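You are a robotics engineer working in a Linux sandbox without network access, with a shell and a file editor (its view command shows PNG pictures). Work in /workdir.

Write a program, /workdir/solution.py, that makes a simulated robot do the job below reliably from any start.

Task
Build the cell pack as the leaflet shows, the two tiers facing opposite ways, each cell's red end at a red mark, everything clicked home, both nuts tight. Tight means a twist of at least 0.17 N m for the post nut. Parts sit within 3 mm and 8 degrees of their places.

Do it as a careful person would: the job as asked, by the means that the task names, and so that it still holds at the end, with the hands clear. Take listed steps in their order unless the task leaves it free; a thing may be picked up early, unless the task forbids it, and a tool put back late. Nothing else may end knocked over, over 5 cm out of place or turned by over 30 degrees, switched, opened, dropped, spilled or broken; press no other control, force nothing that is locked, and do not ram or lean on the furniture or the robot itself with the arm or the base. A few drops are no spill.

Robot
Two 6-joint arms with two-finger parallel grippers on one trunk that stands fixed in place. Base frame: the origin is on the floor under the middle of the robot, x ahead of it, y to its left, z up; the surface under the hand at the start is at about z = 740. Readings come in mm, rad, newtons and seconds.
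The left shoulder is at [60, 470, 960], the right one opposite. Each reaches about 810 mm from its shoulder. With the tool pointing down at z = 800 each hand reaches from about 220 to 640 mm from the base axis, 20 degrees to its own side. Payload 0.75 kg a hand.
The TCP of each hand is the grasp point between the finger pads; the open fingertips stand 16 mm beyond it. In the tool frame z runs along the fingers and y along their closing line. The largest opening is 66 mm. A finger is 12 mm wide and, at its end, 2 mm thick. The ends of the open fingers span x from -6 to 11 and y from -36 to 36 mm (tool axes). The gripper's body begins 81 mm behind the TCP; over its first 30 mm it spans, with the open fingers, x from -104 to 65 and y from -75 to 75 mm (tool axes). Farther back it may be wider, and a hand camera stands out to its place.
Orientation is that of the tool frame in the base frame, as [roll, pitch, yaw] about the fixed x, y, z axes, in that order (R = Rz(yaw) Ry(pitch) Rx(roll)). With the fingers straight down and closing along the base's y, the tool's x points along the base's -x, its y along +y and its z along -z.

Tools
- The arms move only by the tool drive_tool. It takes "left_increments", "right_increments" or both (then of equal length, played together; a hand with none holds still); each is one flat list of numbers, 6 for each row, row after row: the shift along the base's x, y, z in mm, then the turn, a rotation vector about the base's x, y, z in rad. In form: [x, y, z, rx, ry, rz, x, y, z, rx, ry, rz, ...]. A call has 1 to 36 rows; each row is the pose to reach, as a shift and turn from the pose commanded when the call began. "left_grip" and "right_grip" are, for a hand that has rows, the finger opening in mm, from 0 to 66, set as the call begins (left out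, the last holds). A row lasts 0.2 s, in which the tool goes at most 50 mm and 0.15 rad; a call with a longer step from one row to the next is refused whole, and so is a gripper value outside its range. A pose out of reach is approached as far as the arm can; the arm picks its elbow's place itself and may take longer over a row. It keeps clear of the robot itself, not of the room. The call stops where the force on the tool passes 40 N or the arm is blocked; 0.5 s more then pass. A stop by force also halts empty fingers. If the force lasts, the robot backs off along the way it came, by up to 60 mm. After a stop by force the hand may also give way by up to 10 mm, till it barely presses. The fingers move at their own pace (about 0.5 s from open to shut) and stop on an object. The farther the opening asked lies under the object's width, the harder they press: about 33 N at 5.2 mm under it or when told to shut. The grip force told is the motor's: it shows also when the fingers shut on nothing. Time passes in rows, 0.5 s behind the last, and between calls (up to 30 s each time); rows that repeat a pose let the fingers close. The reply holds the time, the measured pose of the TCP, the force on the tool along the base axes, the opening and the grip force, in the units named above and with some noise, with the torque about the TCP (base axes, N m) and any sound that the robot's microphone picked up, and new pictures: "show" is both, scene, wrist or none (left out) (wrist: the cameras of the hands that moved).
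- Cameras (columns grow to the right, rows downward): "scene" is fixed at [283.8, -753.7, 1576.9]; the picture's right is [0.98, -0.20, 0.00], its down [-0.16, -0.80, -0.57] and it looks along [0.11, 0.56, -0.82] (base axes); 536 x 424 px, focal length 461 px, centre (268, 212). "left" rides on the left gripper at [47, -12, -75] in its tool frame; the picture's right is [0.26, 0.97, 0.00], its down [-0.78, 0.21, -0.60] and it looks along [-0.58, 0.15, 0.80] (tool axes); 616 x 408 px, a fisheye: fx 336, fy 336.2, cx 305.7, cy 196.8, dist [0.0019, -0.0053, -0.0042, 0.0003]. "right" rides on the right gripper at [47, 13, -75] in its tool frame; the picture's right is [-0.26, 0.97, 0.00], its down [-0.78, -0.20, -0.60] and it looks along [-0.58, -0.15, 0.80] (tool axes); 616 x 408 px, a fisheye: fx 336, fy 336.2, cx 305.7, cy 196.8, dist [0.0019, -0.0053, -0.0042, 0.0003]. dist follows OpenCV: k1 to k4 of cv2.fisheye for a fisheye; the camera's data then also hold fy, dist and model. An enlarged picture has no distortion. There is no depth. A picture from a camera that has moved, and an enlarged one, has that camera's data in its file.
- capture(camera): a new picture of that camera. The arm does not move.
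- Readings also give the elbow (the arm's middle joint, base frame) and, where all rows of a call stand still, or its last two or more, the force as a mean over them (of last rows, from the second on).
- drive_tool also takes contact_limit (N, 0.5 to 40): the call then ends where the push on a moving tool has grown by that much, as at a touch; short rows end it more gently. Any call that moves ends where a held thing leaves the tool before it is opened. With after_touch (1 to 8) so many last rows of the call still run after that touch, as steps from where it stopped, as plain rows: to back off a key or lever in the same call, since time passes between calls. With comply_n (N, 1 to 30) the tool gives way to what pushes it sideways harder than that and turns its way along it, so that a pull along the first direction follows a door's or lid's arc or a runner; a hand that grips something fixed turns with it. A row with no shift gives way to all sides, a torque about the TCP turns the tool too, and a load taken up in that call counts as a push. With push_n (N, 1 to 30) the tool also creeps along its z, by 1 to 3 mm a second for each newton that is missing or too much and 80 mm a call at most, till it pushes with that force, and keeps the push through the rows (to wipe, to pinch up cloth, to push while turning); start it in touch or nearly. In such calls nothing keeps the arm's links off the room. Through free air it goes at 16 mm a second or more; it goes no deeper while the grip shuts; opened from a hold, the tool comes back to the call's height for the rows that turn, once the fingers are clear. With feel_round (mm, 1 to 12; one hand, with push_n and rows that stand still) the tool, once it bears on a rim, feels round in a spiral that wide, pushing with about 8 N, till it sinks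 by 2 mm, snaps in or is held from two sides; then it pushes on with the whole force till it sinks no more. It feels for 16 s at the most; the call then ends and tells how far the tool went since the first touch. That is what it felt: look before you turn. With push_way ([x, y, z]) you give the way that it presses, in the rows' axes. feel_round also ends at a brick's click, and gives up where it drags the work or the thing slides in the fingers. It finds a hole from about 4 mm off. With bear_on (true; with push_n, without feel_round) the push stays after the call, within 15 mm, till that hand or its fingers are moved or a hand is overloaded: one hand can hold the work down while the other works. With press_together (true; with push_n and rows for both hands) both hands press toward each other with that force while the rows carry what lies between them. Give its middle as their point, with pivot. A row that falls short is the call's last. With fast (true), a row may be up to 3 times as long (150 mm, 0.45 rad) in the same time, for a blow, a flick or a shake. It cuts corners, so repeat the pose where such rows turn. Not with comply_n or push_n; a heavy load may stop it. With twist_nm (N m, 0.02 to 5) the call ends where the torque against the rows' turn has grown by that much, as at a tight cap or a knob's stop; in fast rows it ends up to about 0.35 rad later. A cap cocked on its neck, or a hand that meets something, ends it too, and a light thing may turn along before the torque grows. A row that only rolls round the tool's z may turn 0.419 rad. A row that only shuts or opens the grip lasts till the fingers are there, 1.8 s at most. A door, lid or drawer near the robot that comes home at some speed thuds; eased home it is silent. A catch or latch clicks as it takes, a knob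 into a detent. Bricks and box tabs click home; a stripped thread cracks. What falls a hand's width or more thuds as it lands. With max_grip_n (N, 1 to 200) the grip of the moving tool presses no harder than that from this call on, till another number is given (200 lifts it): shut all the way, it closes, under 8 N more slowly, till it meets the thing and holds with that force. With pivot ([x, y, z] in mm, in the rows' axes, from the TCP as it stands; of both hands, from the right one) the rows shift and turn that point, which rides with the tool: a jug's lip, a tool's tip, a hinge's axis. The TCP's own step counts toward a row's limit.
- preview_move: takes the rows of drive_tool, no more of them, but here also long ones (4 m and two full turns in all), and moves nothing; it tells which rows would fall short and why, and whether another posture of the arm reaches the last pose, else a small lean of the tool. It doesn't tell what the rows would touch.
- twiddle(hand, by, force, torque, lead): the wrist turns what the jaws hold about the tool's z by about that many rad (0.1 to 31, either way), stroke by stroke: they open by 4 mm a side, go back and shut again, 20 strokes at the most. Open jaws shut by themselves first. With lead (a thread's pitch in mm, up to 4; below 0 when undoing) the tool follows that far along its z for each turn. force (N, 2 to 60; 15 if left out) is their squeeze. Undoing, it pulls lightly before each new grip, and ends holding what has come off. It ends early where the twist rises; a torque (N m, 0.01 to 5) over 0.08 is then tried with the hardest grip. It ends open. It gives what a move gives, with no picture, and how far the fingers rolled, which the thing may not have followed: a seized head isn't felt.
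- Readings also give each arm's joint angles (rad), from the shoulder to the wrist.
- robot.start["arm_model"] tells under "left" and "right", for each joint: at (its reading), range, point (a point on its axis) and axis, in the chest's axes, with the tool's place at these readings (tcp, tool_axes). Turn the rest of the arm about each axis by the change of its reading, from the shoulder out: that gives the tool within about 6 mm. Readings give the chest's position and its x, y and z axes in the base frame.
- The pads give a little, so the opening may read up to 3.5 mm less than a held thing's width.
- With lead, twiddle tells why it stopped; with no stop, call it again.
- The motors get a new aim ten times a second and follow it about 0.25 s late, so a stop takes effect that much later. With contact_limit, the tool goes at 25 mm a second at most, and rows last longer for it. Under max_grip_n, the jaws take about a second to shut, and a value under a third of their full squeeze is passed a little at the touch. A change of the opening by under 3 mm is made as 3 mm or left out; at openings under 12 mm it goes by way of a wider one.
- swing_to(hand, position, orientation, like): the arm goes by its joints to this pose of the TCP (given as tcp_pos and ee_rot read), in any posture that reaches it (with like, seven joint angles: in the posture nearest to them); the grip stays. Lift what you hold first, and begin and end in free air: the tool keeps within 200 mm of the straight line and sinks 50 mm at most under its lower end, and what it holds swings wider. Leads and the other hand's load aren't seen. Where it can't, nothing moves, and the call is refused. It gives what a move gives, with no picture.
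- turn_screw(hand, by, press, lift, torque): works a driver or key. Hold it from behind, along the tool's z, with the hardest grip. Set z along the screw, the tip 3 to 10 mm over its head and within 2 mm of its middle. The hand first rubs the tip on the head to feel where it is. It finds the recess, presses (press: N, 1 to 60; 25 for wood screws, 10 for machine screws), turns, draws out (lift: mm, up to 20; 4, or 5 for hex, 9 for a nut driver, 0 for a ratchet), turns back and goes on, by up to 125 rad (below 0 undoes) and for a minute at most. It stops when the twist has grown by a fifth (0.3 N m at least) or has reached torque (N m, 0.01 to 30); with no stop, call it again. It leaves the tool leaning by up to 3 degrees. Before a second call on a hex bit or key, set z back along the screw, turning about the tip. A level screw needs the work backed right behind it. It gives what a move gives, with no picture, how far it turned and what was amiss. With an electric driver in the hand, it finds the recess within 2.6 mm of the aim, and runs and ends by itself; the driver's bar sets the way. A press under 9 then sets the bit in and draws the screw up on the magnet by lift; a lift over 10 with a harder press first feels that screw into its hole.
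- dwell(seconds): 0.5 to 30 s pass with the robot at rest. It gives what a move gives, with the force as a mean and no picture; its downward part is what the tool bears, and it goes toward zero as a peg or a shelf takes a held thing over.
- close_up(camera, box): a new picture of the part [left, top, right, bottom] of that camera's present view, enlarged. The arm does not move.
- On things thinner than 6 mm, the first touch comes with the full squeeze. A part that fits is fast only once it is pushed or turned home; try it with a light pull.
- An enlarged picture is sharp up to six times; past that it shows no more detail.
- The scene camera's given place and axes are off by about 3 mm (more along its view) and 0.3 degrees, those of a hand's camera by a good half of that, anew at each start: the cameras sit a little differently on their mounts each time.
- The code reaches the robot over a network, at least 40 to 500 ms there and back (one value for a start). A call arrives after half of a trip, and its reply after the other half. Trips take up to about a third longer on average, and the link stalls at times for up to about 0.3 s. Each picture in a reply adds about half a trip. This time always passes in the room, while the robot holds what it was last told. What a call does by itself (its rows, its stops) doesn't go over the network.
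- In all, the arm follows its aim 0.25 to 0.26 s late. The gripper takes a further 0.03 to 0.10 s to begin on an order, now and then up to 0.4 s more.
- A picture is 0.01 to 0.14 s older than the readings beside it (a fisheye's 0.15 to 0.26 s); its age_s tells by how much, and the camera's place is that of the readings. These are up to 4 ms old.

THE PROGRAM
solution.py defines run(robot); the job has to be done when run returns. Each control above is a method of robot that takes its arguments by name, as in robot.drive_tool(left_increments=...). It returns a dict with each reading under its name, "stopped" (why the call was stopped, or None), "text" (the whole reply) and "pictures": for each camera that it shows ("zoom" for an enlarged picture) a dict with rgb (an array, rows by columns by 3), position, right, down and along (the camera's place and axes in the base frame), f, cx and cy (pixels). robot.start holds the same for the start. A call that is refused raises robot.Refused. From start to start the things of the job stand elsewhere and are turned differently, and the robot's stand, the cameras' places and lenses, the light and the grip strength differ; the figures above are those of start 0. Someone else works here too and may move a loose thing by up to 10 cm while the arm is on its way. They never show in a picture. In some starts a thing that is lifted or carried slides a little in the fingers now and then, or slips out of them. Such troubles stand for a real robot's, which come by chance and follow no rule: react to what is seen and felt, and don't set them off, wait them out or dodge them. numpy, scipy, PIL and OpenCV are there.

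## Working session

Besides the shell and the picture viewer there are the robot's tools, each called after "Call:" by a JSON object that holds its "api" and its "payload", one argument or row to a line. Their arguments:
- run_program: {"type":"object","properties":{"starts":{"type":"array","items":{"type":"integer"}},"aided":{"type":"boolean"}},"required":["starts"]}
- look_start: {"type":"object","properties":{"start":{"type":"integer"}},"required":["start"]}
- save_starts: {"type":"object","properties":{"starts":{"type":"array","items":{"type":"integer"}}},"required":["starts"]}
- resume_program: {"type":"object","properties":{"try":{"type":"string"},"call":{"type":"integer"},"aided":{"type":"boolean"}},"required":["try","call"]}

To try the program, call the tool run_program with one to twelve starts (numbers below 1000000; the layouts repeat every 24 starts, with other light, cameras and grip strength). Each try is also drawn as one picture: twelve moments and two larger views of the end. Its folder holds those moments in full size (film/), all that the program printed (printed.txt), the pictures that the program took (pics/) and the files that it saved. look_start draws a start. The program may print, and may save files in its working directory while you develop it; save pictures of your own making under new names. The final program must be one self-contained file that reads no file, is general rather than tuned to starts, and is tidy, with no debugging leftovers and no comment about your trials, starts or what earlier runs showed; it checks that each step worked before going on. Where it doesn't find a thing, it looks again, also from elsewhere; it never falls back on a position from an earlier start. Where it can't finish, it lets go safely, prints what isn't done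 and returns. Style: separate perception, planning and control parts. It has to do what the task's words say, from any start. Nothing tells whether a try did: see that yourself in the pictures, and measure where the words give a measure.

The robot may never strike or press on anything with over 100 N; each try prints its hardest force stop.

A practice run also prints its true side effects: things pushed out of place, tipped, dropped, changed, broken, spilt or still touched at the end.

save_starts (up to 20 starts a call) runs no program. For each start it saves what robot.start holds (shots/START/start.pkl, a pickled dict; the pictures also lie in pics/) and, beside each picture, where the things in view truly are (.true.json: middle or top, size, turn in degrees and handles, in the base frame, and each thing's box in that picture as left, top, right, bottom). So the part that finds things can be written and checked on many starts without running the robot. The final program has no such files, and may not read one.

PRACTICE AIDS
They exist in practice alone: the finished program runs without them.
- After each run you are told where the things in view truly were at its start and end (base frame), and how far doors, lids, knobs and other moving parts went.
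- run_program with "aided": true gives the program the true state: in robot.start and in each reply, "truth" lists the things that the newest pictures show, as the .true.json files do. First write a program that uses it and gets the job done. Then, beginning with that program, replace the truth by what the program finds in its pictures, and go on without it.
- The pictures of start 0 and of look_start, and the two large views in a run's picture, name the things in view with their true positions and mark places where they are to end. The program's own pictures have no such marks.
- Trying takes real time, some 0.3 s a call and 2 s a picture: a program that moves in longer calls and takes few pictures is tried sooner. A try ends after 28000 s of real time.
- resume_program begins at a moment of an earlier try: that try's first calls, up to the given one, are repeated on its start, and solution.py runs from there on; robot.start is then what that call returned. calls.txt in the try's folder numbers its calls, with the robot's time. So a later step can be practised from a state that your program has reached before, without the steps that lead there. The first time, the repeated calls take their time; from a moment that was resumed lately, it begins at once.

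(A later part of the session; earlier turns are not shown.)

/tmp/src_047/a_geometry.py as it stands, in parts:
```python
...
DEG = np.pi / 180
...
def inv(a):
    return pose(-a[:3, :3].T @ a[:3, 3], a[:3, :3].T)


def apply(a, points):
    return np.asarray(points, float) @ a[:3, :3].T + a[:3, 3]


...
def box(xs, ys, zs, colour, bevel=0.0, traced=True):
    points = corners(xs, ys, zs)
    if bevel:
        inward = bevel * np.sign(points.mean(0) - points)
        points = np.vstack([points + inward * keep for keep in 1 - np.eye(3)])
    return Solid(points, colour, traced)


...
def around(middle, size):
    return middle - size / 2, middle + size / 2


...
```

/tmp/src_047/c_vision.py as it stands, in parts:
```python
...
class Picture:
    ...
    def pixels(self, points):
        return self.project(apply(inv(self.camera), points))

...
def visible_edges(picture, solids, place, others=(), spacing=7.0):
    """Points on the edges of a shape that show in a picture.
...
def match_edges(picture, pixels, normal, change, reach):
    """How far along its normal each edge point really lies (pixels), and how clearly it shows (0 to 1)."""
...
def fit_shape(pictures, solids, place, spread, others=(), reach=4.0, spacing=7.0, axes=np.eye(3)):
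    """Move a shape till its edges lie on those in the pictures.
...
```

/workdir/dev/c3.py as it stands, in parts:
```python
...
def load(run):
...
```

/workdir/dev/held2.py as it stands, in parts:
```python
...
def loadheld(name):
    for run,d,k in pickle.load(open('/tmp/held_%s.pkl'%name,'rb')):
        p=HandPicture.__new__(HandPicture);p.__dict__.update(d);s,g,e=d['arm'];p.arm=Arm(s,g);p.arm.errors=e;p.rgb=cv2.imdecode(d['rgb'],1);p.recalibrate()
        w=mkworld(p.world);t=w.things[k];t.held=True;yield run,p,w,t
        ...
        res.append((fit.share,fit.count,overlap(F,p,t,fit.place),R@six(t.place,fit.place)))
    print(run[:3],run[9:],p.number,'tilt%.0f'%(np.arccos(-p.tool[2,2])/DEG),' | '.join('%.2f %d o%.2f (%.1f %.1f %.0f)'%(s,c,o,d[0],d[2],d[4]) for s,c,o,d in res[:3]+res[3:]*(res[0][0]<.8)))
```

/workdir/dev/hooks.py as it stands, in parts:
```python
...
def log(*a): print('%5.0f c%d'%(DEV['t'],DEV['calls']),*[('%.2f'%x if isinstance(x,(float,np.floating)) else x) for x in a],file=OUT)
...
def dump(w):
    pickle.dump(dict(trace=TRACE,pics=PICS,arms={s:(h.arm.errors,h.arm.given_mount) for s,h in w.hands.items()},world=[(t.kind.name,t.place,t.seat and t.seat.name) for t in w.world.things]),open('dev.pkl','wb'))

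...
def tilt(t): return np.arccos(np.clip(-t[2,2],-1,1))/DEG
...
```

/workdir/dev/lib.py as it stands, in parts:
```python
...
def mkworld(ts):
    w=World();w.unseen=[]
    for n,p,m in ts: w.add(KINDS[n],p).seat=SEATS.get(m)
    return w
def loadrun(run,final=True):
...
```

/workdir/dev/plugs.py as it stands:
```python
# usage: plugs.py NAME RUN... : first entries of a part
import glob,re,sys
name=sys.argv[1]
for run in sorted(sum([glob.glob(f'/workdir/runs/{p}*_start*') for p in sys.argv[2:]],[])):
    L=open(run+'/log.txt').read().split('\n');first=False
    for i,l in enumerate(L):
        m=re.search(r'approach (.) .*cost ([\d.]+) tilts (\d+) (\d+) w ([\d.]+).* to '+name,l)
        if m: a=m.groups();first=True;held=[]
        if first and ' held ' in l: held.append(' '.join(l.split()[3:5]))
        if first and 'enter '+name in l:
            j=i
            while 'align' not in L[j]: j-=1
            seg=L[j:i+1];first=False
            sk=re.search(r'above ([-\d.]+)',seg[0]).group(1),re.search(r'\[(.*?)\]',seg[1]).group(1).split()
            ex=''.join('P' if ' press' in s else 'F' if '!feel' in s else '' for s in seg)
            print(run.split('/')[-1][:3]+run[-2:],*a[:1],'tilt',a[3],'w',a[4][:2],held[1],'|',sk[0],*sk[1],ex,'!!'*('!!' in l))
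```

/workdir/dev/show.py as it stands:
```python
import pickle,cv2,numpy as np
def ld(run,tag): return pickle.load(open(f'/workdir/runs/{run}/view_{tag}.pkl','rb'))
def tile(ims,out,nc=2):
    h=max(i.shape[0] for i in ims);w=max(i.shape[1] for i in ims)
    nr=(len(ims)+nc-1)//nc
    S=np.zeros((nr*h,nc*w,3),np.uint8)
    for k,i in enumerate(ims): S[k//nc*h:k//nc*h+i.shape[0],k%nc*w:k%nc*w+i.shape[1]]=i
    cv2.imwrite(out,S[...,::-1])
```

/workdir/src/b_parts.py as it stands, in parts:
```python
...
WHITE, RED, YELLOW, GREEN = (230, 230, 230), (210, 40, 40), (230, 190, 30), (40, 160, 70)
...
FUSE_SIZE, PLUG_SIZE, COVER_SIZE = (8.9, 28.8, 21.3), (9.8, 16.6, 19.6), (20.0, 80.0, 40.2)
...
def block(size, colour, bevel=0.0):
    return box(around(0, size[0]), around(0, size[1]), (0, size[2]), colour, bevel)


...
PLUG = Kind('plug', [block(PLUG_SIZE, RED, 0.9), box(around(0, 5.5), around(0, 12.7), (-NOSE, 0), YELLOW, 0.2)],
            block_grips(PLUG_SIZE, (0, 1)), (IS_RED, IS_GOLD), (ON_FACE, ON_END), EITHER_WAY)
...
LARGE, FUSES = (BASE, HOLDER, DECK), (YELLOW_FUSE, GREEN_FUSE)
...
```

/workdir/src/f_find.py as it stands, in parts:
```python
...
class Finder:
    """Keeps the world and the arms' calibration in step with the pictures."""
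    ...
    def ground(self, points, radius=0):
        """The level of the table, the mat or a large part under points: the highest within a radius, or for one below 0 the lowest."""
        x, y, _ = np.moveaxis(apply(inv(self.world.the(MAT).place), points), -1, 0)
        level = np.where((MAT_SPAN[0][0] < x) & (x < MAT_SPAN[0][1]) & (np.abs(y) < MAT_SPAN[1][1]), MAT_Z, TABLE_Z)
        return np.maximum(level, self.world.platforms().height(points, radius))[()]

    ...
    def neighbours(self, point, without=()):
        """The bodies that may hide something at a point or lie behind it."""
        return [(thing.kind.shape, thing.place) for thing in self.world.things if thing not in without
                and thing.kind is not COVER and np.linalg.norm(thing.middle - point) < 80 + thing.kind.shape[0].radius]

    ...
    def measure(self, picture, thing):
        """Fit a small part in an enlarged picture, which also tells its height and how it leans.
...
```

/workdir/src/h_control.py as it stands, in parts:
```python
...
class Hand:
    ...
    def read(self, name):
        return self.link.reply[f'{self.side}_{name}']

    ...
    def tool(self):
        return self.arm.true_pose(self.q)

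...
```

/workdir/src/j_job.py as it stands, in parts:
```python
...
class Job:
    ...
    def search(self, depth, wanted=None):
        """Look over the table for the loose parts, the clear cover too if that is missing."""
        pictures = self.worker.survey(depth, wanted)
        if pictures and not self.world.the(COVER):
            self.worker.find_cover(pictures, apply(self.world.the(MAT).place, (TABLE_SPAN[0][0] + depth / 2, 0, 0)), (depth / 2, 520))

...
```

```bash
cd /workdir; sed -i 's/res\[3:\]\*(res\[0\]\[0\]<.8)/res[3:]*int(res[0][0]<.8)/' dev/held2.py; python3 dev/held2.py plug > /tmp/hp.txt; grep "^050" /tmp/hp.txt | grep -v "^050 87 1[3-9]" | cut -c1-200 | head -64
```

```text
050 72 140 tilt15 0.98 122 o0.72 (0.0 -0.8 0) | 0.98 122 o0.71 (-0.1 -0.6 -0) | 0.16 21 o0.46 (0.7 7.5 -1)
050 72 1222 tilt60 0.99 112 o0.81 (-0.1 0.2 -1) | 1.00 113 o0.81 (-0.2 0.4 -1) | 0.54 55 o0.39 (-5.1 4.6 14)
050 72 1226 tilt61 0.99 111 o0.83 (-0.2 0.3 -0) | 0.98 110 o0.83 (-0.5 0.8 -1) | 0.94 64 o0.45 (-1.8 5.1 26)
050 72 1245 tilt62 1.00 83 o0.81 (0.0 0.2 1) | 0.94 78 o0.82 (-1.0 1.6 -2) | 0.80 33 o0.41 (-8.4 3.7 2)
050 73 1155 tilt23 0.56 82 o0.90 (-0.0 0.5 1) | 0.47 74 o0.89 (-0.7 3.0 4) | 0.62 97 o0.87 (-1.8 6.3 9) | 0.48 67 o0.90 (-0.7 2.3 14) | 0.61 100 o0.89 (0.0 -0.2 -5)
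050 73 1175 tilt45 0.90 85 o0.90 (0.6 0.7 0) | 0.81 87 o0.89 (-0.5 2.7 -1) | 0.73 76 o0.87 (-2.2 5.7 -4)
050 73 1179 tilt44 0.91 87 o0.89 (-0.1 0.2 -0) | 0.90 103 o0.89 (-0.7 1.2 -1) | 0.58 63 o0.74 (-6.9 3.6 -26)
050 73 1188 tilt45 0.99 82 o0.88 (-0.1 0.0 -0) | 0.94 89 o0.88 (-0.5 0.8 -1) | 0.74 46 o0.80 (-2.9 5.5 -4)
050 74 1175 tilt45 0.89 89 o0.85 (0.5 0.4 0) | 0.87 96 o0.85 (-0.2 1.6 -1) | 0.75 72 o0.81 (-2.6 5.7 -4)
050 74 1179 tilt45 0.88 88 o0.86 (-0.0 0.0 -0) | 0.81 88 o0.85 (-1.1 1.8 -1) | 0.76 73 o0.81 (-3.3 5.5 -4)
050 74 1195 tilt45 0.99 88 o0.84 (-0.7 -0.6 -3) | 0.90 79 o0.82 (-2.2 2.0 -5) | 0.80 45 o0.77 (-4.0 5.2 -7)
050 77 161 tilt8 0.97 137 o0.82 (-0.1 -0.1 -0) | 0.97 137 o0.82 (-0.1 -0.1 -0) | 0.97 137 o0.82 (-0.1 -0.1 -0)
050 77 1291 tilt60 0.98 116 o0.91 (0.3 0.9 -0) | 0.47 63 o0.84 (-2.0 0.9 -13) | 0.45 50 o0.57 (-5.5 4.2 -1)
050 77 1295 tilt60 0.97 111 o0.89 (-0.2 0.2 -1) | 0.97 112 o0.89 (-0.3 0.4 -1) | 0.33 26 o0.31 (-10.7 3.6 1)
050 77 1308 tilt61 0.99 86 o0.85 (0.1 0.1 1) | 0.95 83 o0.85 (-0.3 0.7 -0) | 0.28 20 o0.36 (-9.0 3.8 4)
050 78 1460 tilt0 0.92 146 o0.83 (-0.5 1.1 1) | 0.93 147 o0.83 (-0.5 1.2 1) | 0.88 139 o0.83 (-0.5 1.3 1)
050 78 1480 tilt45 0.51 70 o0.79 (-0.9 -0.9 -13) | 0.44 59 o0.71 (-4.9 1.1 -31) | 0.81 52 o0.26 (-6.7 5.6 7) | 0.91 97 o0.95 (2.1 2.5 4) | 0.51 55 o0.72 (-4.0 -0.5 -29)
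050 78 1484 tilt39 0.83 55 o0.24 (-1.4 -0.1 -4) | 0.73 66 o0.20 (-3.4 3.2 -6) | 0.67 51 o0.20 (-5.6 6.5 -8)
050 78 1501 tilt42 0.62 53 o0.20 (-0.6 0.0 -2) | 0.43 28 o0.19 (-2.0 3.3 -2) | 0.52 27 o0.19 (-3.9 6.3 -4) | 0.40 31 o0.23 (1.7 3.8 10) | 0.48 51 o0.16 (-3.4 -0.9 -14)
050 81 144 tilt7 1.00 125 o0.81 (0.4 -0.0 0) | 1.00 125 o0.81 (0.4 0.0 0) | 1.00 126 o0.81 (0.3 0.2 -0)
050 81 1180 tilt45 0.90 77 o0.86 (0.6 0.3 0) | 0.81 70 o0.85 (-0.9 2.9 -2) | 0.72 70 o0.80 (-2.6 5.7 -4)
050 81 1185 tilt44 0.90 77 o0.84 (-0.1 0.2 -0) | 0.90 87 o0.83 (-1.5 2.5 -2) | 0.72 69 o0.79 (-3.3 5.6 -4)
050 81 1192 tilt45 0.99 74 o0.85 (-0.0 0.0 -0) | 0.89 68 o0.84 (-1.7 2.8 -2) | 0.74 39 o0.76 (-3.3 5.6 -4)
050 83 1496 tilt46 0.89 78 o0.87 (0.4 -0.0 0) | 0.90 92 o0.86 (-1.3 2.9 -2) | 0.72 69 o0.82 (-2.9 5.6 -4)
050 83 1500 tilt45 0.90 78 o0.87 (-0.0 0.0 -0) | 0.91 92 o0.86 (-1.6 2.7 -2) | 0.79 68 o0.83 (-3.3 5.5 -4)
050 83 1518 tilt45 1.00 77 o0.87 (0.0 -0.1 0) | 0.92 73 o0.86 (-1.7 2.8 -2) | 0.76 39 o0.78 (-3.1 5.6 -3)
050 84 184 tilt0 0.99 118 o0.84 (0.6 0.4 1) | 0.99 118 o0.84 (0.6 0.4 1) | 1.00 119 o0.84 (0.6 0.4 1)
050 84 1190 tilt67 0.99 122 o0.92 (0.8 0.3 -1) | 0.60 57 o0.56 (-2.5 2.2 15) | 0.42 53 o0.51 (-7.2 3.0 -6)
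050 84 1194 tilt68 0.92 101 o0.93 (-0.3 0.2 -1) | 0.94 108 o0.93 (-0.4 0.3 -1) | 0.39 35 o0.52 (-7.1 3.0 0)
050 84 1212 tilt69 1.00 87 o0.91 (0.0 0.4 0) | 1.00 87 o0.91 (-0.1 0.6 0) | 0.82 33 o0.55 (-7.2 2.9 -0)
050 85 188 tilt8 0.98 128 o0.82 (-0.5 0.8 -0) | 0.99 134 o0.82 (-0.5 0.8 -0) | 0.99 134 o0.82 (-0.5 0.8 -0)
050 87 1234 tilt68 0.99 124 o0.92 (0.7 0.0 -0) | 0.60 56 o0.55 (-2.7 2.2 15) | 0.39 53 o0.43 (-8.2 3.2 -9)
050 87 1238 tilt68 0.89 99 o0.92 (-0.2 0.1 -1) | 0.89 97 o0.92 (-0.3 0.3 -1) | 0.38 31 o0.33 (-11.1 2.5 0)
050 87 1254 tilt69 0.97 99 o0.78 (0.3 -0.1 -1) | 0.97 100 o0.78 (0.2 0.0 -1) | 0.70 33 o0.43 (-6.9 2.9 -1)
050 87 1258 tilt69 0.99 126 o0.92 (0.2 -0.4 0) | 0.99 125 o0.92 (0.2 -0.3 0) | 0.61 59 o0.56 (-4.4 3.9 14)
050 87 1262 tilt69 0.93 108 o0.92 (-0.1 -0.0 -1) | 0.93 107 o0.92 (-0.2 0.0 -1) | 0.54 58 o0.55 (-5.3 3.4 9)
050 87 1283 tilt70 0.92 83 o0.82 (0.2 0.0 -0) | 0.92 83 o0.82 (0.2 0.1 -0) | 0.82 33 o0.47 (-6.8 2.8 -1)
050 87 1287 tilt70 0.99 127 o0.92 (0.1 -0.3 0) | 0.99 127 o0.92 (0.1 -0.3 0) | 0.60 58 o0.56 (-4.3 3.7 14)
050 87 1291 tilt70 0.93 109 o0.91 (-0.1 -0.0 -1) | 0.92 105 o0.91 (-0.2 0.1 -1) | 0.52 52 o0.55 (-4.7 3.4 12)
050 89 1161 tilt8 0.99 144 o0.88 (0.5 0.4 -0) | 0.99 144 o0.88 (0.5 0.5 -0) | 0.99 145 o0.88 (0.5 0.5 -0)
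050 89 1180 tilt45 0.90 77 o0.86 (0.4 0.5 0) | 0.91 89 o0.86 (-0.9 2.6 -1) | 0.73 69 o0.82 (-2.7 5.6 -4)
050 89 1184 tilt45 0.90 78 o0.85 (-0.1 0.1 -0) | 0.92 90 o0.84 (-1.6 2.6 -2) | 0.73 71 o0.80 (-3.4 5.6 -4)
050 89 1199 tilt47 0.92 83 o0.86 (-0.1 -0.0 -0) | 0.93 75 o0.86 (-1.4 2.2 -2) | 0.80 71 o0.82 (-3.2 5.1 -5)
050 89 1203 tilt48 0.97 98 o0.86 (-0.4 0.6 -1) | 0.92 92 o0.86 (-1.0 1.6 -1) | 0.59 64 o0.81 (-2.8 5.1 -3)
050 89 1207 tilt46 0.91 82 o0.84 (0.4 -0.5 1) | 0.82 71 o0.83 (-1.6 2.7 -2) | 0.72 70 o0.78 (-3.2 5.3 -4)
050 89 1221 tilt46 1.00 77 o0.84 (0.1 -0.3 0) | 0.93 71 o0.84 (-1.7 2.7 -2) | 0.82 42 o0.75 (-3.2 5.5 -4)
050 90 144 tilt15 0.84 104 o0.84 (0.1 -0.7 0) | 0.85 104 o0.84 (0.0 -0.6 -0) | 0.11 14 o0.53 (0.8 7.1 -1)
050 90 1250 tilt8 0.96 133 o0.88 (1.0 -2.7 4) | 0.97 154 o0.88 (1.0 -2.6 4) | 0.77 124 o0.87 (0.6 -1.3 -0)
050 90 1273 tilt45 0.90 78 o0.88 (0.7 0.5 0) | 0.90 93 o0.88 (-0.6 2.6 -1) | 0.34 39 o0.42 (-8.1 5.5 -4)
050 90 1277 tilt45 0.90 78 o0.89 (-0.1 0.0 -0) | 0.89 91 o0.89 (-1.6 2.6 -2) | 0.79 71 o0.86 (-3.3 5.5 -5)
050 90 1283 tilt45 1.00 78 o0.90 (0.0 -0.1 -0) | 0.91 72 o0.89 (-1.7 2.7 -2) | 0.83 40 o0.81 (-3.0 5.6 -3)
```

```bash
cd /workdir; grep -n "checkpoint cover" -A48 runs/050_start87/log.txt | cut -c1-170; python3 dev/plugs.py plug 045 047 050 | tail -40
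```

```text
450: 2374 c1219 == checkpoint cover
451- 2374 c1219 approach l plug(338 74 745 y-122 e33) cost 4.17 tilts 24 67 w 16.60 28.60 to plug
452- 2383 c1223   unsteady 2
453- 2383 c1224   measure plug 0.96 152 [-1.27  0.6   1.01  1.57  1.22 -0.03]
454- 2383 c1224   seen [-1.47  0.46  1.12  0.66  1.53  0.3 ] ok
455- 2392 c1227   grasp miss [ 1.95 -0.69 -0.06 -0.02 -0.34 -0.12] gap 15.80 33.80
456- 2406 c1234   held 0.99 124 [ 0.72 -0.37  0.01  0.29 -0.32 -0.24]
457- 2408 c1235   pack True [ 0.49 -0.04 -0.47 -0.07  0.07  0.11] [463.54   7.65 749.44]
458- 2412 c1238   held 0.89 99 [-0.19 -0.03  0.15  0.27 -0.76  0.19]
459- 2414 c1239   pack True [-0.09 -0.3  -0.15  0.01  0.12  0.  ] [463.45   7.35 749.29]
460- 2424 c1246   align 2.48 -> 0.25 in 7, above 7.1
461- 2426 c1247   sink 14.06 [ 0.06  0.72 -5.27] F [-4.4, 13.1, 8.8]
462- 2429 c1249   press 3 [ 0.63 -1.16  6.88] from [ 0.36 -0.87  6.79] tilt68 [-7. 14. 12.]
463- 2443 c1250 STOPPED drive_tool stopped in row 2 (left hand): it sank and bears again, or is held from two sides; the commanded pose is now th
464- 2443 c1250   text ['the left tool went since the first touch: [8.7, 3.2, -11.5]']
465- 2444 c1251   !feel [ 10.14   1.24 -11.71  -1.37  -1.13  -0.23]
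466- 2447 c1254   held 0.97 99 [ 0.26 -0.03 -0.12  0.07 -0.68  0.49]
467- 2447 c1254   enter plug 0.00 [1.24 1.31] aside 11.0 !!
468- 2452 c1258   held 0.99 126 [ 0.19 -0.07 -0.41 -0.26  0.36 -0.08]
469- 2454 c1259   pack True [-0.06 -0.01  0.31 -0.04 -0.24 -0.12] [463.38   7.34 749.61]
470- 2458 c1262   held 0.93 108 [-0.14  0.03 -0.04  0.16 -0.69 -0.03]
471- 2460 c1263   pack True [ 0.07  0.13 -0.29  0.02  0.25  0.08] [463.46   7.47 749.31]
472- 2471 c1271   align 1.92 -> 0.92 in 8, above 11.6
473- 2473 c1272   sink 7.05 [-0.34  1.41 -9.23] F [-4.6, 13.5, 5.0]
474- 2477 c1275   align 0.43 -> 0.12 in 3, above 5.5
475- 2479 c1276   sink 12.53 [ 0.4   0.4  -3.71] F [-3.9, 13.1, 9.6]
476- 2482 c1278   press 3 [ 0.87 -1.    6.89] from [ 0.83 -0.9   6.82] tilt69 [-1. -5. 10.]
477- 2496 c1279 STOPPED drive_tool stopped in row 2 (left hand): it sank and bears again, or is held from two sides; the commanded pose is now th
478- 2496 c1279   text ['the left tool went since the first touch: [6.4, 1.5, -9.2]']
479- 2497 c1280   !feel [ 7.34 -0.14 -9.43 -1.44 -1.17 -0.22]
480- 2500 c1283   held 0.92 83 [ 0.21 -0.06  0.04 -0.01 -0.1   0.29]
481- 2500 c1283   enter plug 0.00 [2.81 2.81] aside 7.2 !!
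482- 2504 c1287   held 0.99 127 [ 0.1  -0.   -0.33 -0.24  0.09 -0.26]
483- 2506 c1288   pack True [-0.34  0.    0.3   0.06 -0.2  -0.06] [463.11   7.47 749.61]
484- 2510 c1291   held 0.93 109 [-0.15  0.04 -0.01  0.19 -0.79  0.01]
485- 2512 c1292   pack True [ 0.15  0.1  -0.27 -0.06  0.21  0.02] [463.26   7.57 749.34]
486- 2524 c1300   align 1.96 -> 0.75 in 8, above 12.4
487- 2526 c1301   sink 7.92 [-0.23  0.91 -7.75] F [-2.2, 4.7, 3.8]
488- 2529 c1304   align 0.72 -> 0.29 in 3, above 5.1
489- 2532 c1305   sink 12.14 [ 0.3   0.27 -3.63] F [-4.3, 11.5, 9.3]
490- 2535 c1307   press 3 [ 1.01 -0.99  6.56] from [ 0.49 -0.69  6.51] tilt70 [  2. -10.  10.]
491- 2544 c1308 STOPPED drive_tool stopped in row 2 (left hand): it sank and bears again, or is held from two sides; the commanded pose is now th
492- 2544 c1308   text ['the left tool went since the first touch: [6.0, 1.9, -9.2]']
493- 2545 c1309   !feel [ 7.23 -0.41 -8.97 -1.44 -1.53 -0.15]
494- 2548 c1312   held 0.95 86 [ 0.23 -0.06  0.14 -0.05  0.33  0.28]
495- 2548 c1312   enter plug 0.00 [2.47 2.49] aside 7.3 !!
496- 2553 c1316   held 0.99 127 [ 0.08  0.02 -0.43 -0.27 -0.19 -0.28]
497- 2555 c1317   pack True [-0.18 -0.26  0.16  0.02 -0.2  -0.02] [463.08   7.31 749.5 ]
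498- 2559 c1320   held 0.95 116 [-0.15 -0.01  0.09  0.27 -0.74  0.05]
04525 l tilt 45 w 16 0.90 90 | 7.3 -1. 2.18 -13.72  
04526 r tilt 45 w 16 0.91 80 | 6.8 -1.02 -1.61 -10.68  
04527 r tilt 45 w 16 0.89 77 | 7.0 -1.31 -1.31 -10.37  
04528 r tilt 45 w 16 0.91 96 | 8.4 -1.18 -3. -12.92  
04530 l tilt 45 w 16 0.90 80 | 8.4 -1.3 2.03 -13.48  
04533 r tilt 67 w 16 0.95 104 | 11.1 -1.3 -2.4 -12.16 PF 
04751 r tilt 45 w 16 0.90 77 | 7.4 -1.41 -1.82 -12.18  
04752 r tilt 45 w 16 0.90 86 | 7.5 -1.21 -2.27 -12.22  
04753 r tilt 45 w 16 0.91 85 | 4.8 -1.35 -1.49 -9.15  
04755 r tilt 45 w 16 0.90 83 | 9.1 -0.37 -2.21 -9.42 PF !!
04756 l tilt 67 w 16 0.91 106 | 3.2 -0.41 0.73 -7.77  
04758 l tilt 45 w 16 0.89 78 | 7.5 -0.95 1.64 -10.1 P 
04761 r tilt 60 w 16 0.97 126 | 4.5 -1.41 -1.5 -9.35  
04762 r tilt 60 w 16 0.99 119 | 4.2 -0.55 -1.69 -9.28  
04763 l tilt 67 w 16 0.97 112 | 2.8 0.48 0.19 -1.71 PF 
04763 r tilt 60 w 16 0.98 111 | 1.3 0.3 -0.22 -0.12 PF 
04764 r tilt 45 w 16 0.99 149 | 6.8 -1.25 -1.56 -9.66 P 
04767 r tilt 60 w 16 0.99 106 | 7.5 -1.84 -2.12 -11.89  
05072 r tilt 60 w 16 0.99 111 | 5.2 -1.41 -1.29 -9.25  
05073 r tilt 45 w 16 0.91 87 | 4.7 -1.38 -1.39 -10.77  
05074 r tilt 45 w 16 0.88 88 | 0.9 -0.28 -0.12 -1.44 PF 
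05077 l tilt 60 w 16 0.97 111 | 6.2 -0.55 1.26 -5.36 PF 
05078 l tilt 45 w 16 0.83 55 | 4.5 -0.75 2.3 -11.73  
05081 r tilt 45 w 16 0.90 77 | 6.9 -1.39 -1.47 -10.69  
05083 r tilt 45 w 16 0.90 78 | 4.0 -1.55 -1.03 -10.15  
05084 r tilt 67 w 16 0.92 101 | 5.7 -0.33 -1.15 -5.68 PF 
05087 l tilt 67 w 16 0.89 99 | 7.1 0.06 0.72 -5.27 PF !!
05087 r tilt 68 w 16 0.92 101 | 5.0 0.12 -1.01 -3.72 PF !!
05089 r tilt 45 w 16 0.90 78 | 7.8 -0.79 -1.13 -7.67 PF !!
05090 r tilt 45 w 16 0.90 78 | 8.0 -1.25 -2.19 -12.35  
```

```bash
cd /workdir; cat > dev/pr.py <<'E'
import re,sys,glob
name=sys.argv[1];rows=[]
for a in sys.argv[2:]:
  for f in sorted(glob.glob(f'/workdir/runs/{a}*/log.txt')):
    L=open(f).read().split('\n')
    for i,l in enumerate(L):
        if f'enter {name}' in l and '!!' not in l:
            nx=[x for x in L[i+1:i+5] if ' press ' in x or 'heard' in x or 'let go' in x]
            p=[x for x in nx if ' press ' in x]
            if p: rows.append((int(re.search(r'tilt(\d+)',p[0])[1]),f.split('/')[3][:3]+f.split('/')[3][9:],[x for x in L[:i] if 'approach' in x][-1].split()[3],any('heard' in x for x in nx),l.split('0.00')[-1],p[0].split('press')[1]))
for r in sorted(rows): print(*r)
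E
python3 dev/pr.py plug 045 047 050; python3 dev/pr.py 'green fuse' 047 050;python3 dev/pr.py 'yellow fuse' 047 050
```

```text
44 05078 l False  [1.9  1.77] aside 0.3   21 [-19.86   2.72 -29.02] from [-0.28  0.13  1.84] tilt44 [  2. -10.  13.]
45 04525 l True  [2.47 2.55]   16 [-0.24  0.18  1.41] from [-0.06  0.09  2.51] tilt45 [  7. -16.  22.]
45 04526 r True  [2.31 2.23]   16 [-0.13 -0.21  1.25] from [0.31 0.02 2.27] tilt45 [ 3.  4. 21.]
45 04527 r True  [2.35 2.32]   21 [-0.45  0.36  1.43] from [-0.25  0.48  2.34] tilt45 [ 2. -1. 26.]
45 04528 r True  [2.25 2.22]   16 [-0.23 -0.36  1.31] from [-0.06 -0.09  2.23] tilt45 [ 0.  6. 23.]
45 04530 l True  [2.69 2.72]   16 [-0.66  0.08  1.19] from [-0.32 -0.12  2.71] tilt45 [-0.  2. 21.]
45 04751 r True  [2.06 2.02] aside 0.5   11 [-0.83  0.08  1.06] from [-0.39  0.32  2.04] tilt45 [ 3.  7. 17.]
45 04752 r True  [1.79 1.72] aside 0.2   16 [-0.53 -0.15  0.62] from [0.12 0.18 1.75] tilt45 [ 4.  8. 21.]
45 04753 r True  [1.54 1.51] aside 0.1   11 [-0.19 -0.05  0.67] from [0.14 0.01 1.53] tilt45 [ 2.  3. 17.]
45 04758 l True  [2.28 2.27] aside 0.8   21 [-0.48 -0.36  0.95] from [-0.08 -0.81  2.27] tilt45 [ 6. -8. 25.]
45 05073 r True  [2.14 2.07] aside 0.2   21 [-0.84  0.14  1.08] from [-0.08  0.18  2.1 ] tilt45 [ 2.  1. 26.]
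45 05081 r True  [2.43 2.42] aside 0.5   21 [-0.08  0.43  1.19] from [0.03 0.51 2.42] tilt45 [ 8. 11. 28.]
45 05083 r True  [2.35 2.24] aside 0.1   6 [-0.35 -0.26  1.13] from [-0.05  0.03  2.3 ] tilt45 [ 3.  8. 14.]
45 05089 r True  [2.52 2.5 ] aside 0.4   11 [-0.79  0.12  1.32] from [-0.26  0.3   2.51] tilt45 [ 2.  4. 17.]
45 05090 r True  [2.15 2.05] aside 0.1   16 [-0.23  0.4   1.  ] from [0.14 0.01 2.1 ] tilt45 [ 4. 10. 24.]
47 04755 r True  [2.05 2.05] aside 0.1   11 [-0.45  0.01  1.09] from [-0.05  0.03  2.05] tilt47 [ 0. -3. 15.]
47 04764 r True  [1.46 1.44] aside 0.6   11 [-0.47  0.19  0.13] from [-0.55  0.18  1.45] tilt47 [ 5.  9. 17.]
47 05074 r True  [3.85 3.8 ] aside 0.8   11 [-0.39  0.34  2.19] from [-0.66  0.34  3.82] tilt47 [ 2.  6. 18.]
60 04761 r True  [1.34 1.3 ] aside 0.2   11 [-0.2  -0.08  0.6 ] from [-0.03  0.21  1.32] tilt60 [ 1.  0. 16.]
60 04767 r True  [2.52 2.51] aside 0.9   16 [-1.1  -0.42  1.35] from [-0.84 -0.12  2.52] tilt60 [-1.  0. 24.]
60 05077 l True  [2.86 2.85] aside 1.3   16 [-1.46 -0.26  1.93] from [-1.14 -0.53  2.86] tilt60 [  7. -16.  21.]
61 04762 r True  [2.03 2.06] aside 0.7   11 [ 0.61 -0.76  0.79] from [ 0.58 -0.39  2.04] tilt61 [ 2.  2. 16.]
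61 04763 r True  [2.43 2.34] aside 1.1   11 [-1.33 -0.13  1.39] from [-1.06  0.11  2.39] tilt61 [-3. -2. 21.]
61 05072 r True  [1.57 1.61] aside 0.2   11 [-0.23 -0.01  0.6 ] from [0.14 0.07 1.59] tilt61 [ 0.  2. 17.]
67 05087 r True  [1.78 1.73] aside 1.5   6 [-1.53 -0.18  0.83] from [-1.49 -0.18  1.76] tilt67 [-2.  2. 14.]
69 04533 r True  [2.25 2.15]   11 [-0.14 -0.01  0.84] from [ 0.16 -0.14  2.2 ] tilt69 [ 2.  6. 17.]
69 04756 l True  [0.91 0.96] aside 0.3   16 [ 0.44 -0.29 -0.28] from [0.2  0.19 0.93] tilt69 [  5. -14.  20.]
69 04763 l False  [2.86 2.92] aside 8.2   21 [6.27 5.79 1.37] from [6.31 5.25 2.89] tilt69 [ 0.  4. 30.]
69 05084 r True  [2.74 2.67] aside 0.3   11 [-0.17 -0.03  0.68] from [-0.21 -0.1   2.71] tilt69 [-2.  1. 19.]
17 05083 l False  [5.21 4.16] aside 3.6   21 [-1.59 -0.73  1.62] from [ 3.17 -1.68  4.69] tilt17 [ 6. -8.  1.]
45 05084 r True  [6.73 6.71] aside 0.9   21 [-1.76  0.47  0.12] from [0.52 0.68 6.72] tilt45 [ 3.  0. 24.]
46 04764 l False  [5.15 5.18] aside 0.6   21 [-2.01  0.23  1.66] from [ 0.24 -0.49  5.17] tilt46 [ 11. -17.  26.]
46 04767 r True  [7.37 7.36] aside 0.4   21 [-0.25 -0.25 -0.26] from [0.28 0.29 7.37] tilt46 [11. 15. 24.]
46 05090 l True  [7.72 7.75] aside 0.7   16 [-0.08 -0.09  0.15] from [ 0.23 -0.65  7.73] tilt46 [  7. -11.  20.]
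47 04748 l True  [5.8  5.88] aside 0.5   16 [-0.72 -0.06 -0.41] from [ 0.11 -0.45  5.84] tilt47 [ 3. -4. 20.]
48 05089 r True  [5.8  5.72] aside 0.2   16 [-1.08 -0.18 -0.24] from [0.05 0.21 5.76] tilt48 [ 0. -4. 21.]
49 04761 l False  [4.06 4.19] aside 0.3   21 [-1.46 -0.11  0.58] from [ 0.14 -0.3   4.12] tilt49 [  8. -10.  25.]
49 05077 l False  [4.81 4.83] aside 0.8   21 [-1.89 -0.05  0.57] from [-0.06 -0.77  4.82] tilt49 [  7. -13.  26.]
51 05072 r True  [6.41 6.42] aside 0.4   21 [-1.27  0.19 -1.13] from [0.17 0.39 6.41] tilt51 [ 6.  8. 25.]
51 05078 r False  [6.45 6.81] aside 0.8   21 [-1.54  0.24  1.6 ] from [-0.21  0.77  6.63] tilt51 [ 5. 10. 26.]
52 04755 r True  [5.63 5.72] aside 0.7   21 [-0.89 -0.1  -0.94] from [-0.28  0.61  5.68] tilt52 [ 6.  7. 24.]
53 05073 l True  [5.3  5.21] aside 0.8   16 [-1.09  0.02  0.13] from [ 0.26 -0.73  5.25] tilt53 [ 2.  1. 18.]
53 05081 r True  [6.28 6.27] aside 1.3   21 [ 0.65  0.36 -1.8 ] from [0.89 0.86 6.28] tilt53 [12. 14. 23.]
55 04751 l True  [6.72 6.84] aside 0.5   11 [0.04 0.08 0.25] from [0.19 0.35 6.78] tilt55 [ 4. -5. 15.]
60 04756 r True  [5.07 5.17] aside 1.5   21 [-0.54 -0.23 -1.21] from [1.37 0.37 5.12] tilt60 [ 4.  3. 24.]
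60 05074 r True  [7.7  7.67] aside 1.1   16 [ 0.45  0.04 -0.2 ] from [0.98 0.48 7.68] tilt60 [ 6.  7. 20.]
61 04753 r True  [8.14 8.15] aside 0.7   16 [-1.99  0.81 -0.52] from [0.16 0.65 8.14] tilt61 [ 1.  2. 24.]
61 04762 l True  [4.99 4.88] aside 0.1   16 [-0.09 -0.08  0.74] from [-0.09  0.02  4.94] tilt61 [ 7. -9. 18.]
67 04758 l True  [7.06 7.11] aside 1.0   16 [ 0.33 -0.38 -0.3 ] from [ 0.8  -0.51  7.08] tilt67 [ 4. -6. 22.]
67 04763 r True  [7.17 7.25] aside 0.6   16 [-0.71  0.16  1.3 ] from [-0.54  0.01  7.21] tilt67 [ 5.  8. 21.]
68 04752 l True  [5.11 5.18] aside 0.2   16 [-0.16 -0.28 -0.33] from [0.2  0.09 5.15] tilt68 [ 0. -0. 22.]
69 05087 r True  [7.21 7.28] aside 0.7   11 [-0.8   0.4   0.86] from [-0.71  0.1   7.24] tilt69 [-0. -4. 17.]
44 05073 l True  [5.91 5.97] aside 0.4   16 [-0.29  0.01  0.46] from [ 0.17 -0.4   5.94] tilt44 [ 6. -7. 17.]
45 04751 r True  [4.99 4.95] aside 0.4   16 [-0.26 -0.32  0.06] from [0.34 0.28 4.97] tilt45 [ 0. -8. 16.]
45 04752 l True  [5.77 5.77] aside 0.3   16 [-0.48  0.22  0.05] from [-0.07 -0.26  5.77] tilt45 [ 3. -5. 21.]
45 04756 l False  [6.5  6.45] aside 0.7   21 [-1.62 -0.07  1.41] from [ 0.29 -0.6   6.48] tilt45 [ 4. -5. 25.]
45 04758 r True  [5.12 5.04] aside 0.4   21 [-1.17 -0.33  0.23] from [0.37 0.18 5.08] tilt45 [ 5.  6. 24.]
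45 05078 l True  [7.8  7.82] aside 0.7   21 [-0.48 -0.22  0.23] from [ 0.57 -0.45  7.81] tilt45 [ 4.  1. 24.]
46 04755 l True  [5.96 5.99] aside 0.5   16 [-1.25  0.24  0.28] from [-0.33 -0.3   5.98] tilt46 [ 3.  2. 18.]
46 05074 r True  [5.94 6.  ] aside 0.8   16 [0.2  0.05 0.61] from [0.41 0.65 5.97] tilt46 [ 2. -2. 19.]
47 05089 r True  [6.55 6.67] aside 0.3   16 [-0.76 -0.09 -0.09] from [-0.13  0.23  6.61] tilt47 [ 4.  6. 19.]
49 05077 l True  [5.67 5.58] aside 0.7   16 [-0.39 -0.42  0.19] from [ 0.08 -0.72  5.62] tilt49 [  7. -11.  18.]
50 05072 r True  [5.79 5.73] aside 0.7   21 [ 0.08 -0.3   0.42] from [0.56 0.35 5.76] tilt50 [ 4. -1. 23.]
52 04748 r True  [7.7 7.7] aside 1.1   16 [ 0.54 -0.1   0.07] from [0.97 0.55 7.7 ] tilt52 [ 2. -0. 20.]
52 04761 r True  [5.38 5.33] aside 0.6   16 [-0.14 -0.4  -0.12] from [0.35 0.44 5.36] tilt52 [14. 21. 18.]
52 04764 r True  [6.9  6.87] aside 0.5   16 [-0.09 -0.14  0.21] from [-0.06  0.45  6.89] tilt52 [ 7.  6. 19.]
52 04767 l True  [6.43 6.36] aside 0.7   16 [-0.09  0.05  0.22] from [-0.01 -0.66  6.4 ] tilt52 [  9. -13.  20.]
52 05081 l True  [6.99 7.  ] aside 0.5   16 [-0.24  0.09  0.74] from [-0.1  -0.48  6.99] tilt52 [ 7. -7. 18.]
52 05085 r True  [7.26 7.26] aside 0.7   21 [-0.24 -0.48  0.09] from [0.69 0.11 7.26] tilt52 [13. 17. 20.]
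53 05084 r True  [6.15 6.13] aside 0.3   16 [-0.08 -0.09  0.68] from [0.25 0.05 6.14] tilt53 [ 1. -2. 20.]
53 05087 r True  [6.18 6.11] aside 0.5   16 [-0.36  0.1   0.76] from [0.05 0.47 6.15] tilt53 [ 3.  4. 20.]
54 04762 l True  [4.98 4.98] aside 0.7   16 [ 0.36 -0.42  0.59] from [ 0.25 -0.65  4.98] tilt54 [ 6. -6. 21.]
54 04763 r True  [6.5  6.52] aside 1.1   16 [-0.69  0.12 -0.17] from [-0.53  0.93  6.51] tilt54 [ 3.  0. 19.]
60 04753 r True  [7.55 7.58] aside 0.7   11 [ 0.16 -0.16 -0.14] from [0.5  0.39 7.57] tilt60 [ 1. -3. 16.]
60 05090 r True  [6.5  6.51] aside 0.3   16 [0.05 0.01 0.04] from [0.26 0.2  6.51] tilt60 [ 1. -1. 23.]
70 05083 r True  [5.73 5.83] aside 1.3   16 [-0.17  0.71 -0.12] from [0.36 1.19 5.78] tilt70 [-1. -9. 21.]
```

```bash
cd /workdir; grep -h -A8 '"arming' shots/*/pics/000_scene.true.json 2>/dev/null | head -0; python3 - <<'E'
import json,glob
f=sorted(glob.glob('/workdir/shots/*/pics/*scene*.true.json'))
for g in f[:6]:
    d=json.load(open(g));d=d if isinstance(d,list) else d.get('things',d)
    for t in d:
        if 'link' in t['name'] or 'fuse 20' in t['name']: print({k:v for k,v in t.items() if k!='box'})
E
cat > dev/bias.py <<'E'
exec(open('/workdir/dev/lib.py').read())
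out=[]
for run in [r.split('/')[-1] for a in ('045','047','050') for r in sorted(glob.glob(f'/workdir/runs/{a}*'))]:
    T=pickle.load(open(f'/workdir/runs/{run}/dev.pkl','rb'))['trace'];H={t[0]:t[5] for t in T};A,pics,W=loadrun(run,False);seen={}
    for p in pics:
        if p.dist is None and not H.get(p.number-1):
            w=mkworld(p.world)
            for k,t in enumerate(w.things):
                if t.kind in (PLUG,*FUSES) and not t.seat and np.linalg.norm(p.pixels(t.middle)-[p.width/2,p.height/2])<25 and seen.get(t.kind,0)<3:
                    seen[t.kind]=seen.get(t.kind,0)+1;d={k:v for k,v in p.__dict__.items() if k!='png'};d['arm']=(p.arm.side,p.arm.given_mount,p.arm.errors);d['screens']=None;d['rgb']=cv2.imencode('.png',p.rgb)[1];out.append((run,d,k))
pickle.dump(out,open('/tmp/held_loose.pkl','wb'));print(len(out))
E
python3 dev/bias.py
```

```text
44
```

```bash
cd /workdir; cat > dev/bias2.py <<'E'
__name__='x';exec(open('/workdir/dev/held2.py').read())
for run,p,w,t in loadheld('loose'):
    t.held=False;F=Finder(w,[p.arm]);f=F.measure(p,t)
    f=fit_shape([p],t.kind.shape,f.place,[5,5,10,.15,.15,.15],F.neighbours(t.middle,[t]),1.5,5)
    m=apply(f.place,t.kind.shape[0].middle);pts=apply(f.place,t.kind.shape[0].points);ax=np.abs(f.place[2,:3]).argmax();size=PLUG_SIZE if t.kind is PLUG else FUSE_SIZE
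    if f.share>.85 and abs(f.place[2,ax])>.99: print(t.kind.name,run,p.number,'%.2f'%f.share,ax,'%.2f'%(m[2]-size[ax]/2-F.ground(m)),'dist %.0f'%np.linalg.norm(m-p.camera[:3,3]),'tilt %.0f'%(np.arccos(-p.tool[2,2])/DEG))
E
python3 dev/bias2.py | sort; ls shots | head -3; ls shots/0/pics; head -c 600 shots/0/pics/*scene.true.json; grep -h -i "link" shots/*/pics/*scene.true.json | head -3 | cut -c1-300
```

```text
green fuse 045_start27 1081 0.99 0 0.21 dist 141 tilt 39
green fuse 045_start30 959 0.86 0 -0.02 dist 136 tilt 46
green fuse 047_start51 985 0.92 0 0.09 dist 137 tilt 39
green fuse 047_start58 1053 0.96 0 -0.10 dist 128 tilt 19
green fuse 047_start63 1185 1.00 0 0.01 dist 126 tilt 23
green fuse 050_start74 1076 1.00 0 0.05 dist 135 tilt 29
green fuse 050_start84 1043 0.96 0 0.25 dist 132 tilt 45
green fuse 050_start87 1105 0.99 0 -0.31 dist 127 tilt 24
plug 045_start25 1186 0.98 0 1.25 dist 151 tilt 31
plug 045_start25 1207 0.99 0 1.19 dist 151 tilt 30
plug 045_start31 1143 0.96 0 1.97 dist 131 tilt 29
plug 045_start31 1177 0.93 0 -1.52 dist 141 tilt 37
plug 045_start37 167 0.98 0 0.95 dist 131 tilt 8
plug 047_start48 156 0.99 0 0.99 dist 133 tilt 17
plug 047_start56 1124 0.95 0 1.15 dist 122 tilt 23
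plug 047_start62 1173 0.96 0 2.06 dist 123 tilt 30
plug 047_start63 1371 0.96 0 1.63 dist 124 tilt 23
plug 047_start63 1461 0.99 0 2.44 dist 145 tilt 23
plug 047_start63 1486 0.96 0 2.40 dist 143 tilt 15
plug 047_start64 1253 0.98 0 2.17 dist 134 tilt 44
plug 047_start67 1190 0.99 0 1.32 dist 124 tilt 30
plug 050_start73 1145 0.99 0 1.19 dist 136 tilt 22
plug 050_start84 1179 1.00 0 1.45 dist 124 tilt 22
plug 050_start87 1224 0.95 0 1.34 dist 121 tilt 24
yellow fuse 045_start31 948 0.93 0 0.06 dist 135 tilt 30
yellow fuse 047_start48 1068 0.96 0 -0.20 dist 136 tilt 37
yellow fuse 047_start53 982 0.88 0 -3.02 dist 136 tilt 28
yellow fuse 047_start55 1058 0.96 0 -0.41 dist 137 tilt 30
yellow fuse 047_start58 154 0.90 0 -0.10 dist 125 tilt 17
yellow fuse 047_start62 979 1.00 0 -1.44 dist 136 tilt 37
yellow fuse 050_start72 1028 0.98 0 -0.09 dist 137 tilt 38
yellow fuse 050_start74 153 0.99 0 0.40 dist 131 tilt 26
0
1
10
000_left.json
000_left.png
000_left.true.json
000_right.json
000_right.png
000_right.true.json
000_scene.json
000_scene.png
000_scene.true.json
{"time_s": 0.0, "things": [{"name": "pack base", "centre": [520.0, -122.0, 782.0], "size": [236.0, 106.0, 64.0], "yaw": -91.0, "tilt": 0, "foot_top_z": [750.0, 814.0], "box": [280, 131, 350, 227]}, {"name": "upper cell holder", "centre": [527.0, 148.0, 761.0], "size": [222.0, 88.0, 23.0], "yaw": 89.0, "tilt": 0, "foot_top_z": [750.0, 773.0], "box": [267, 69, 315, 134]}, {"name": "fuse deck", "centre": [519.0, -392.0, 767.0], "size": [222.0, 88.0, 19.0], "yaw": -91.0, "tilt": 0, "foot_top_z": [758.0, 777.0], "box": [313, 234, 389, 345]}, {"name": "lithium cell", "centre": [333.0, 23.0, 759.0], 
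```

```bash
cd /workdir; python3 - <<'E'
import json,glob,collections
c=collections.Counter()
for g in sorted(glob.glob('/workdir/shots/*/pics/*scene*.true.json')):
    for t in json.load(open(g))['things']:
        if 'cell' not in t['name'] and t['tilt'] in(0,90): c[t['name'],tuple(t['size'])]+=1
for k in sorted(c): 
    if any(s in k[0] for s in('link','fuse','hood')): print(k,c[k])
E
cat > dev/bias3.py <<'E'
__name__='x';exec(open('/workdir/dev/held2.py').read())
from scipy.optimize import minimize
S=[]
for run,p,w,t in loadheld('loose'):
    if t.kind is PLUG:
        t.held=False;F=Finder(w,[p.arm]);f=F.measure(p,t);m=apply(f.place,t.kind.shape[0].middle)
        if f.share>.94 and abs(f.place[2,0])>.99: S.append((p,f.place,F.neighbours(t.middle,[t]),F.ground(m)))
def ev(size,bev,nose=(5.5,12.7,9)):
    sh=[block(size,RED,bev),box(around(0,nose[0]),around(0,nose[1]),(-nose[2],0),YELLOW,.2)];z=[];e=[]
    for p,pl,o,g in S:
        f=fit_shape([p],sh,pl,[5,5,10,.15,.15,.15],o,1.5,5);f=fit_shape([p],sh,f.place,[5,5,10,.15,.15,.15],o,1,5);z.append(apply(f.place,sh[0].middle)[2]-size[0]/2-g)
        v=inv(p.camera);pts,n,ch=visible_edges(p,sh,v@f.place,[(s,v@a) for s,a in o]+p.screens,3);off,cl,ti=match_edges(p,p.pixels(apply(f.place,pts)),n,ch,2.5);e.append(np.minimum(np.abs(off[(cl>0)&ti]),1.5).mean())
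    return np.median(z),np.mean(e)
for size,bev,*n in [((9.8,16.6,19.6),.9),((10,16.8,19.8),.9),((9.9,16.8,19.8),.9),((10,17,20),1.3),((10,17,20),1.6),((10,16.8,20),1.1),((10,16.8,19.8),.9,(5.6,12.9,9.1)),((10,16.8,19.8),.6),((10,16.8,19.8),1.2)]: print(size,bev,n,'%.2f %.3f'%ev(size,bev,*n))
E
python3 dev/bias3.py
```

```text
('fuse deck', (222.0, 88.0, 19.0)) 24
(9.8, 16.6, 19.6) 0.9 [] 1.32 0.236
(10, 16.8, 19.8) 0.9 [] -0.24 0.307
(9.9, 16.8, 19.8) 0.9 [] 0.06 0.295
(10, 17, 20) 1.3 [] -0.23 0.396
(10, 17, 20) 1.6 [] 0.12 0.346
(10, 16.8, 20) 1.1 [] 0.33 0.317
(10, 16.8, 19.8) 0.9 [(5.6, 12.9, 9.1)] -0.10 0.254
(10, 16.8, 19.8) 0.6 [] -0.68 0.383
(10, 16.8, 19.8) 1.2 [] 1.19 0.345
```

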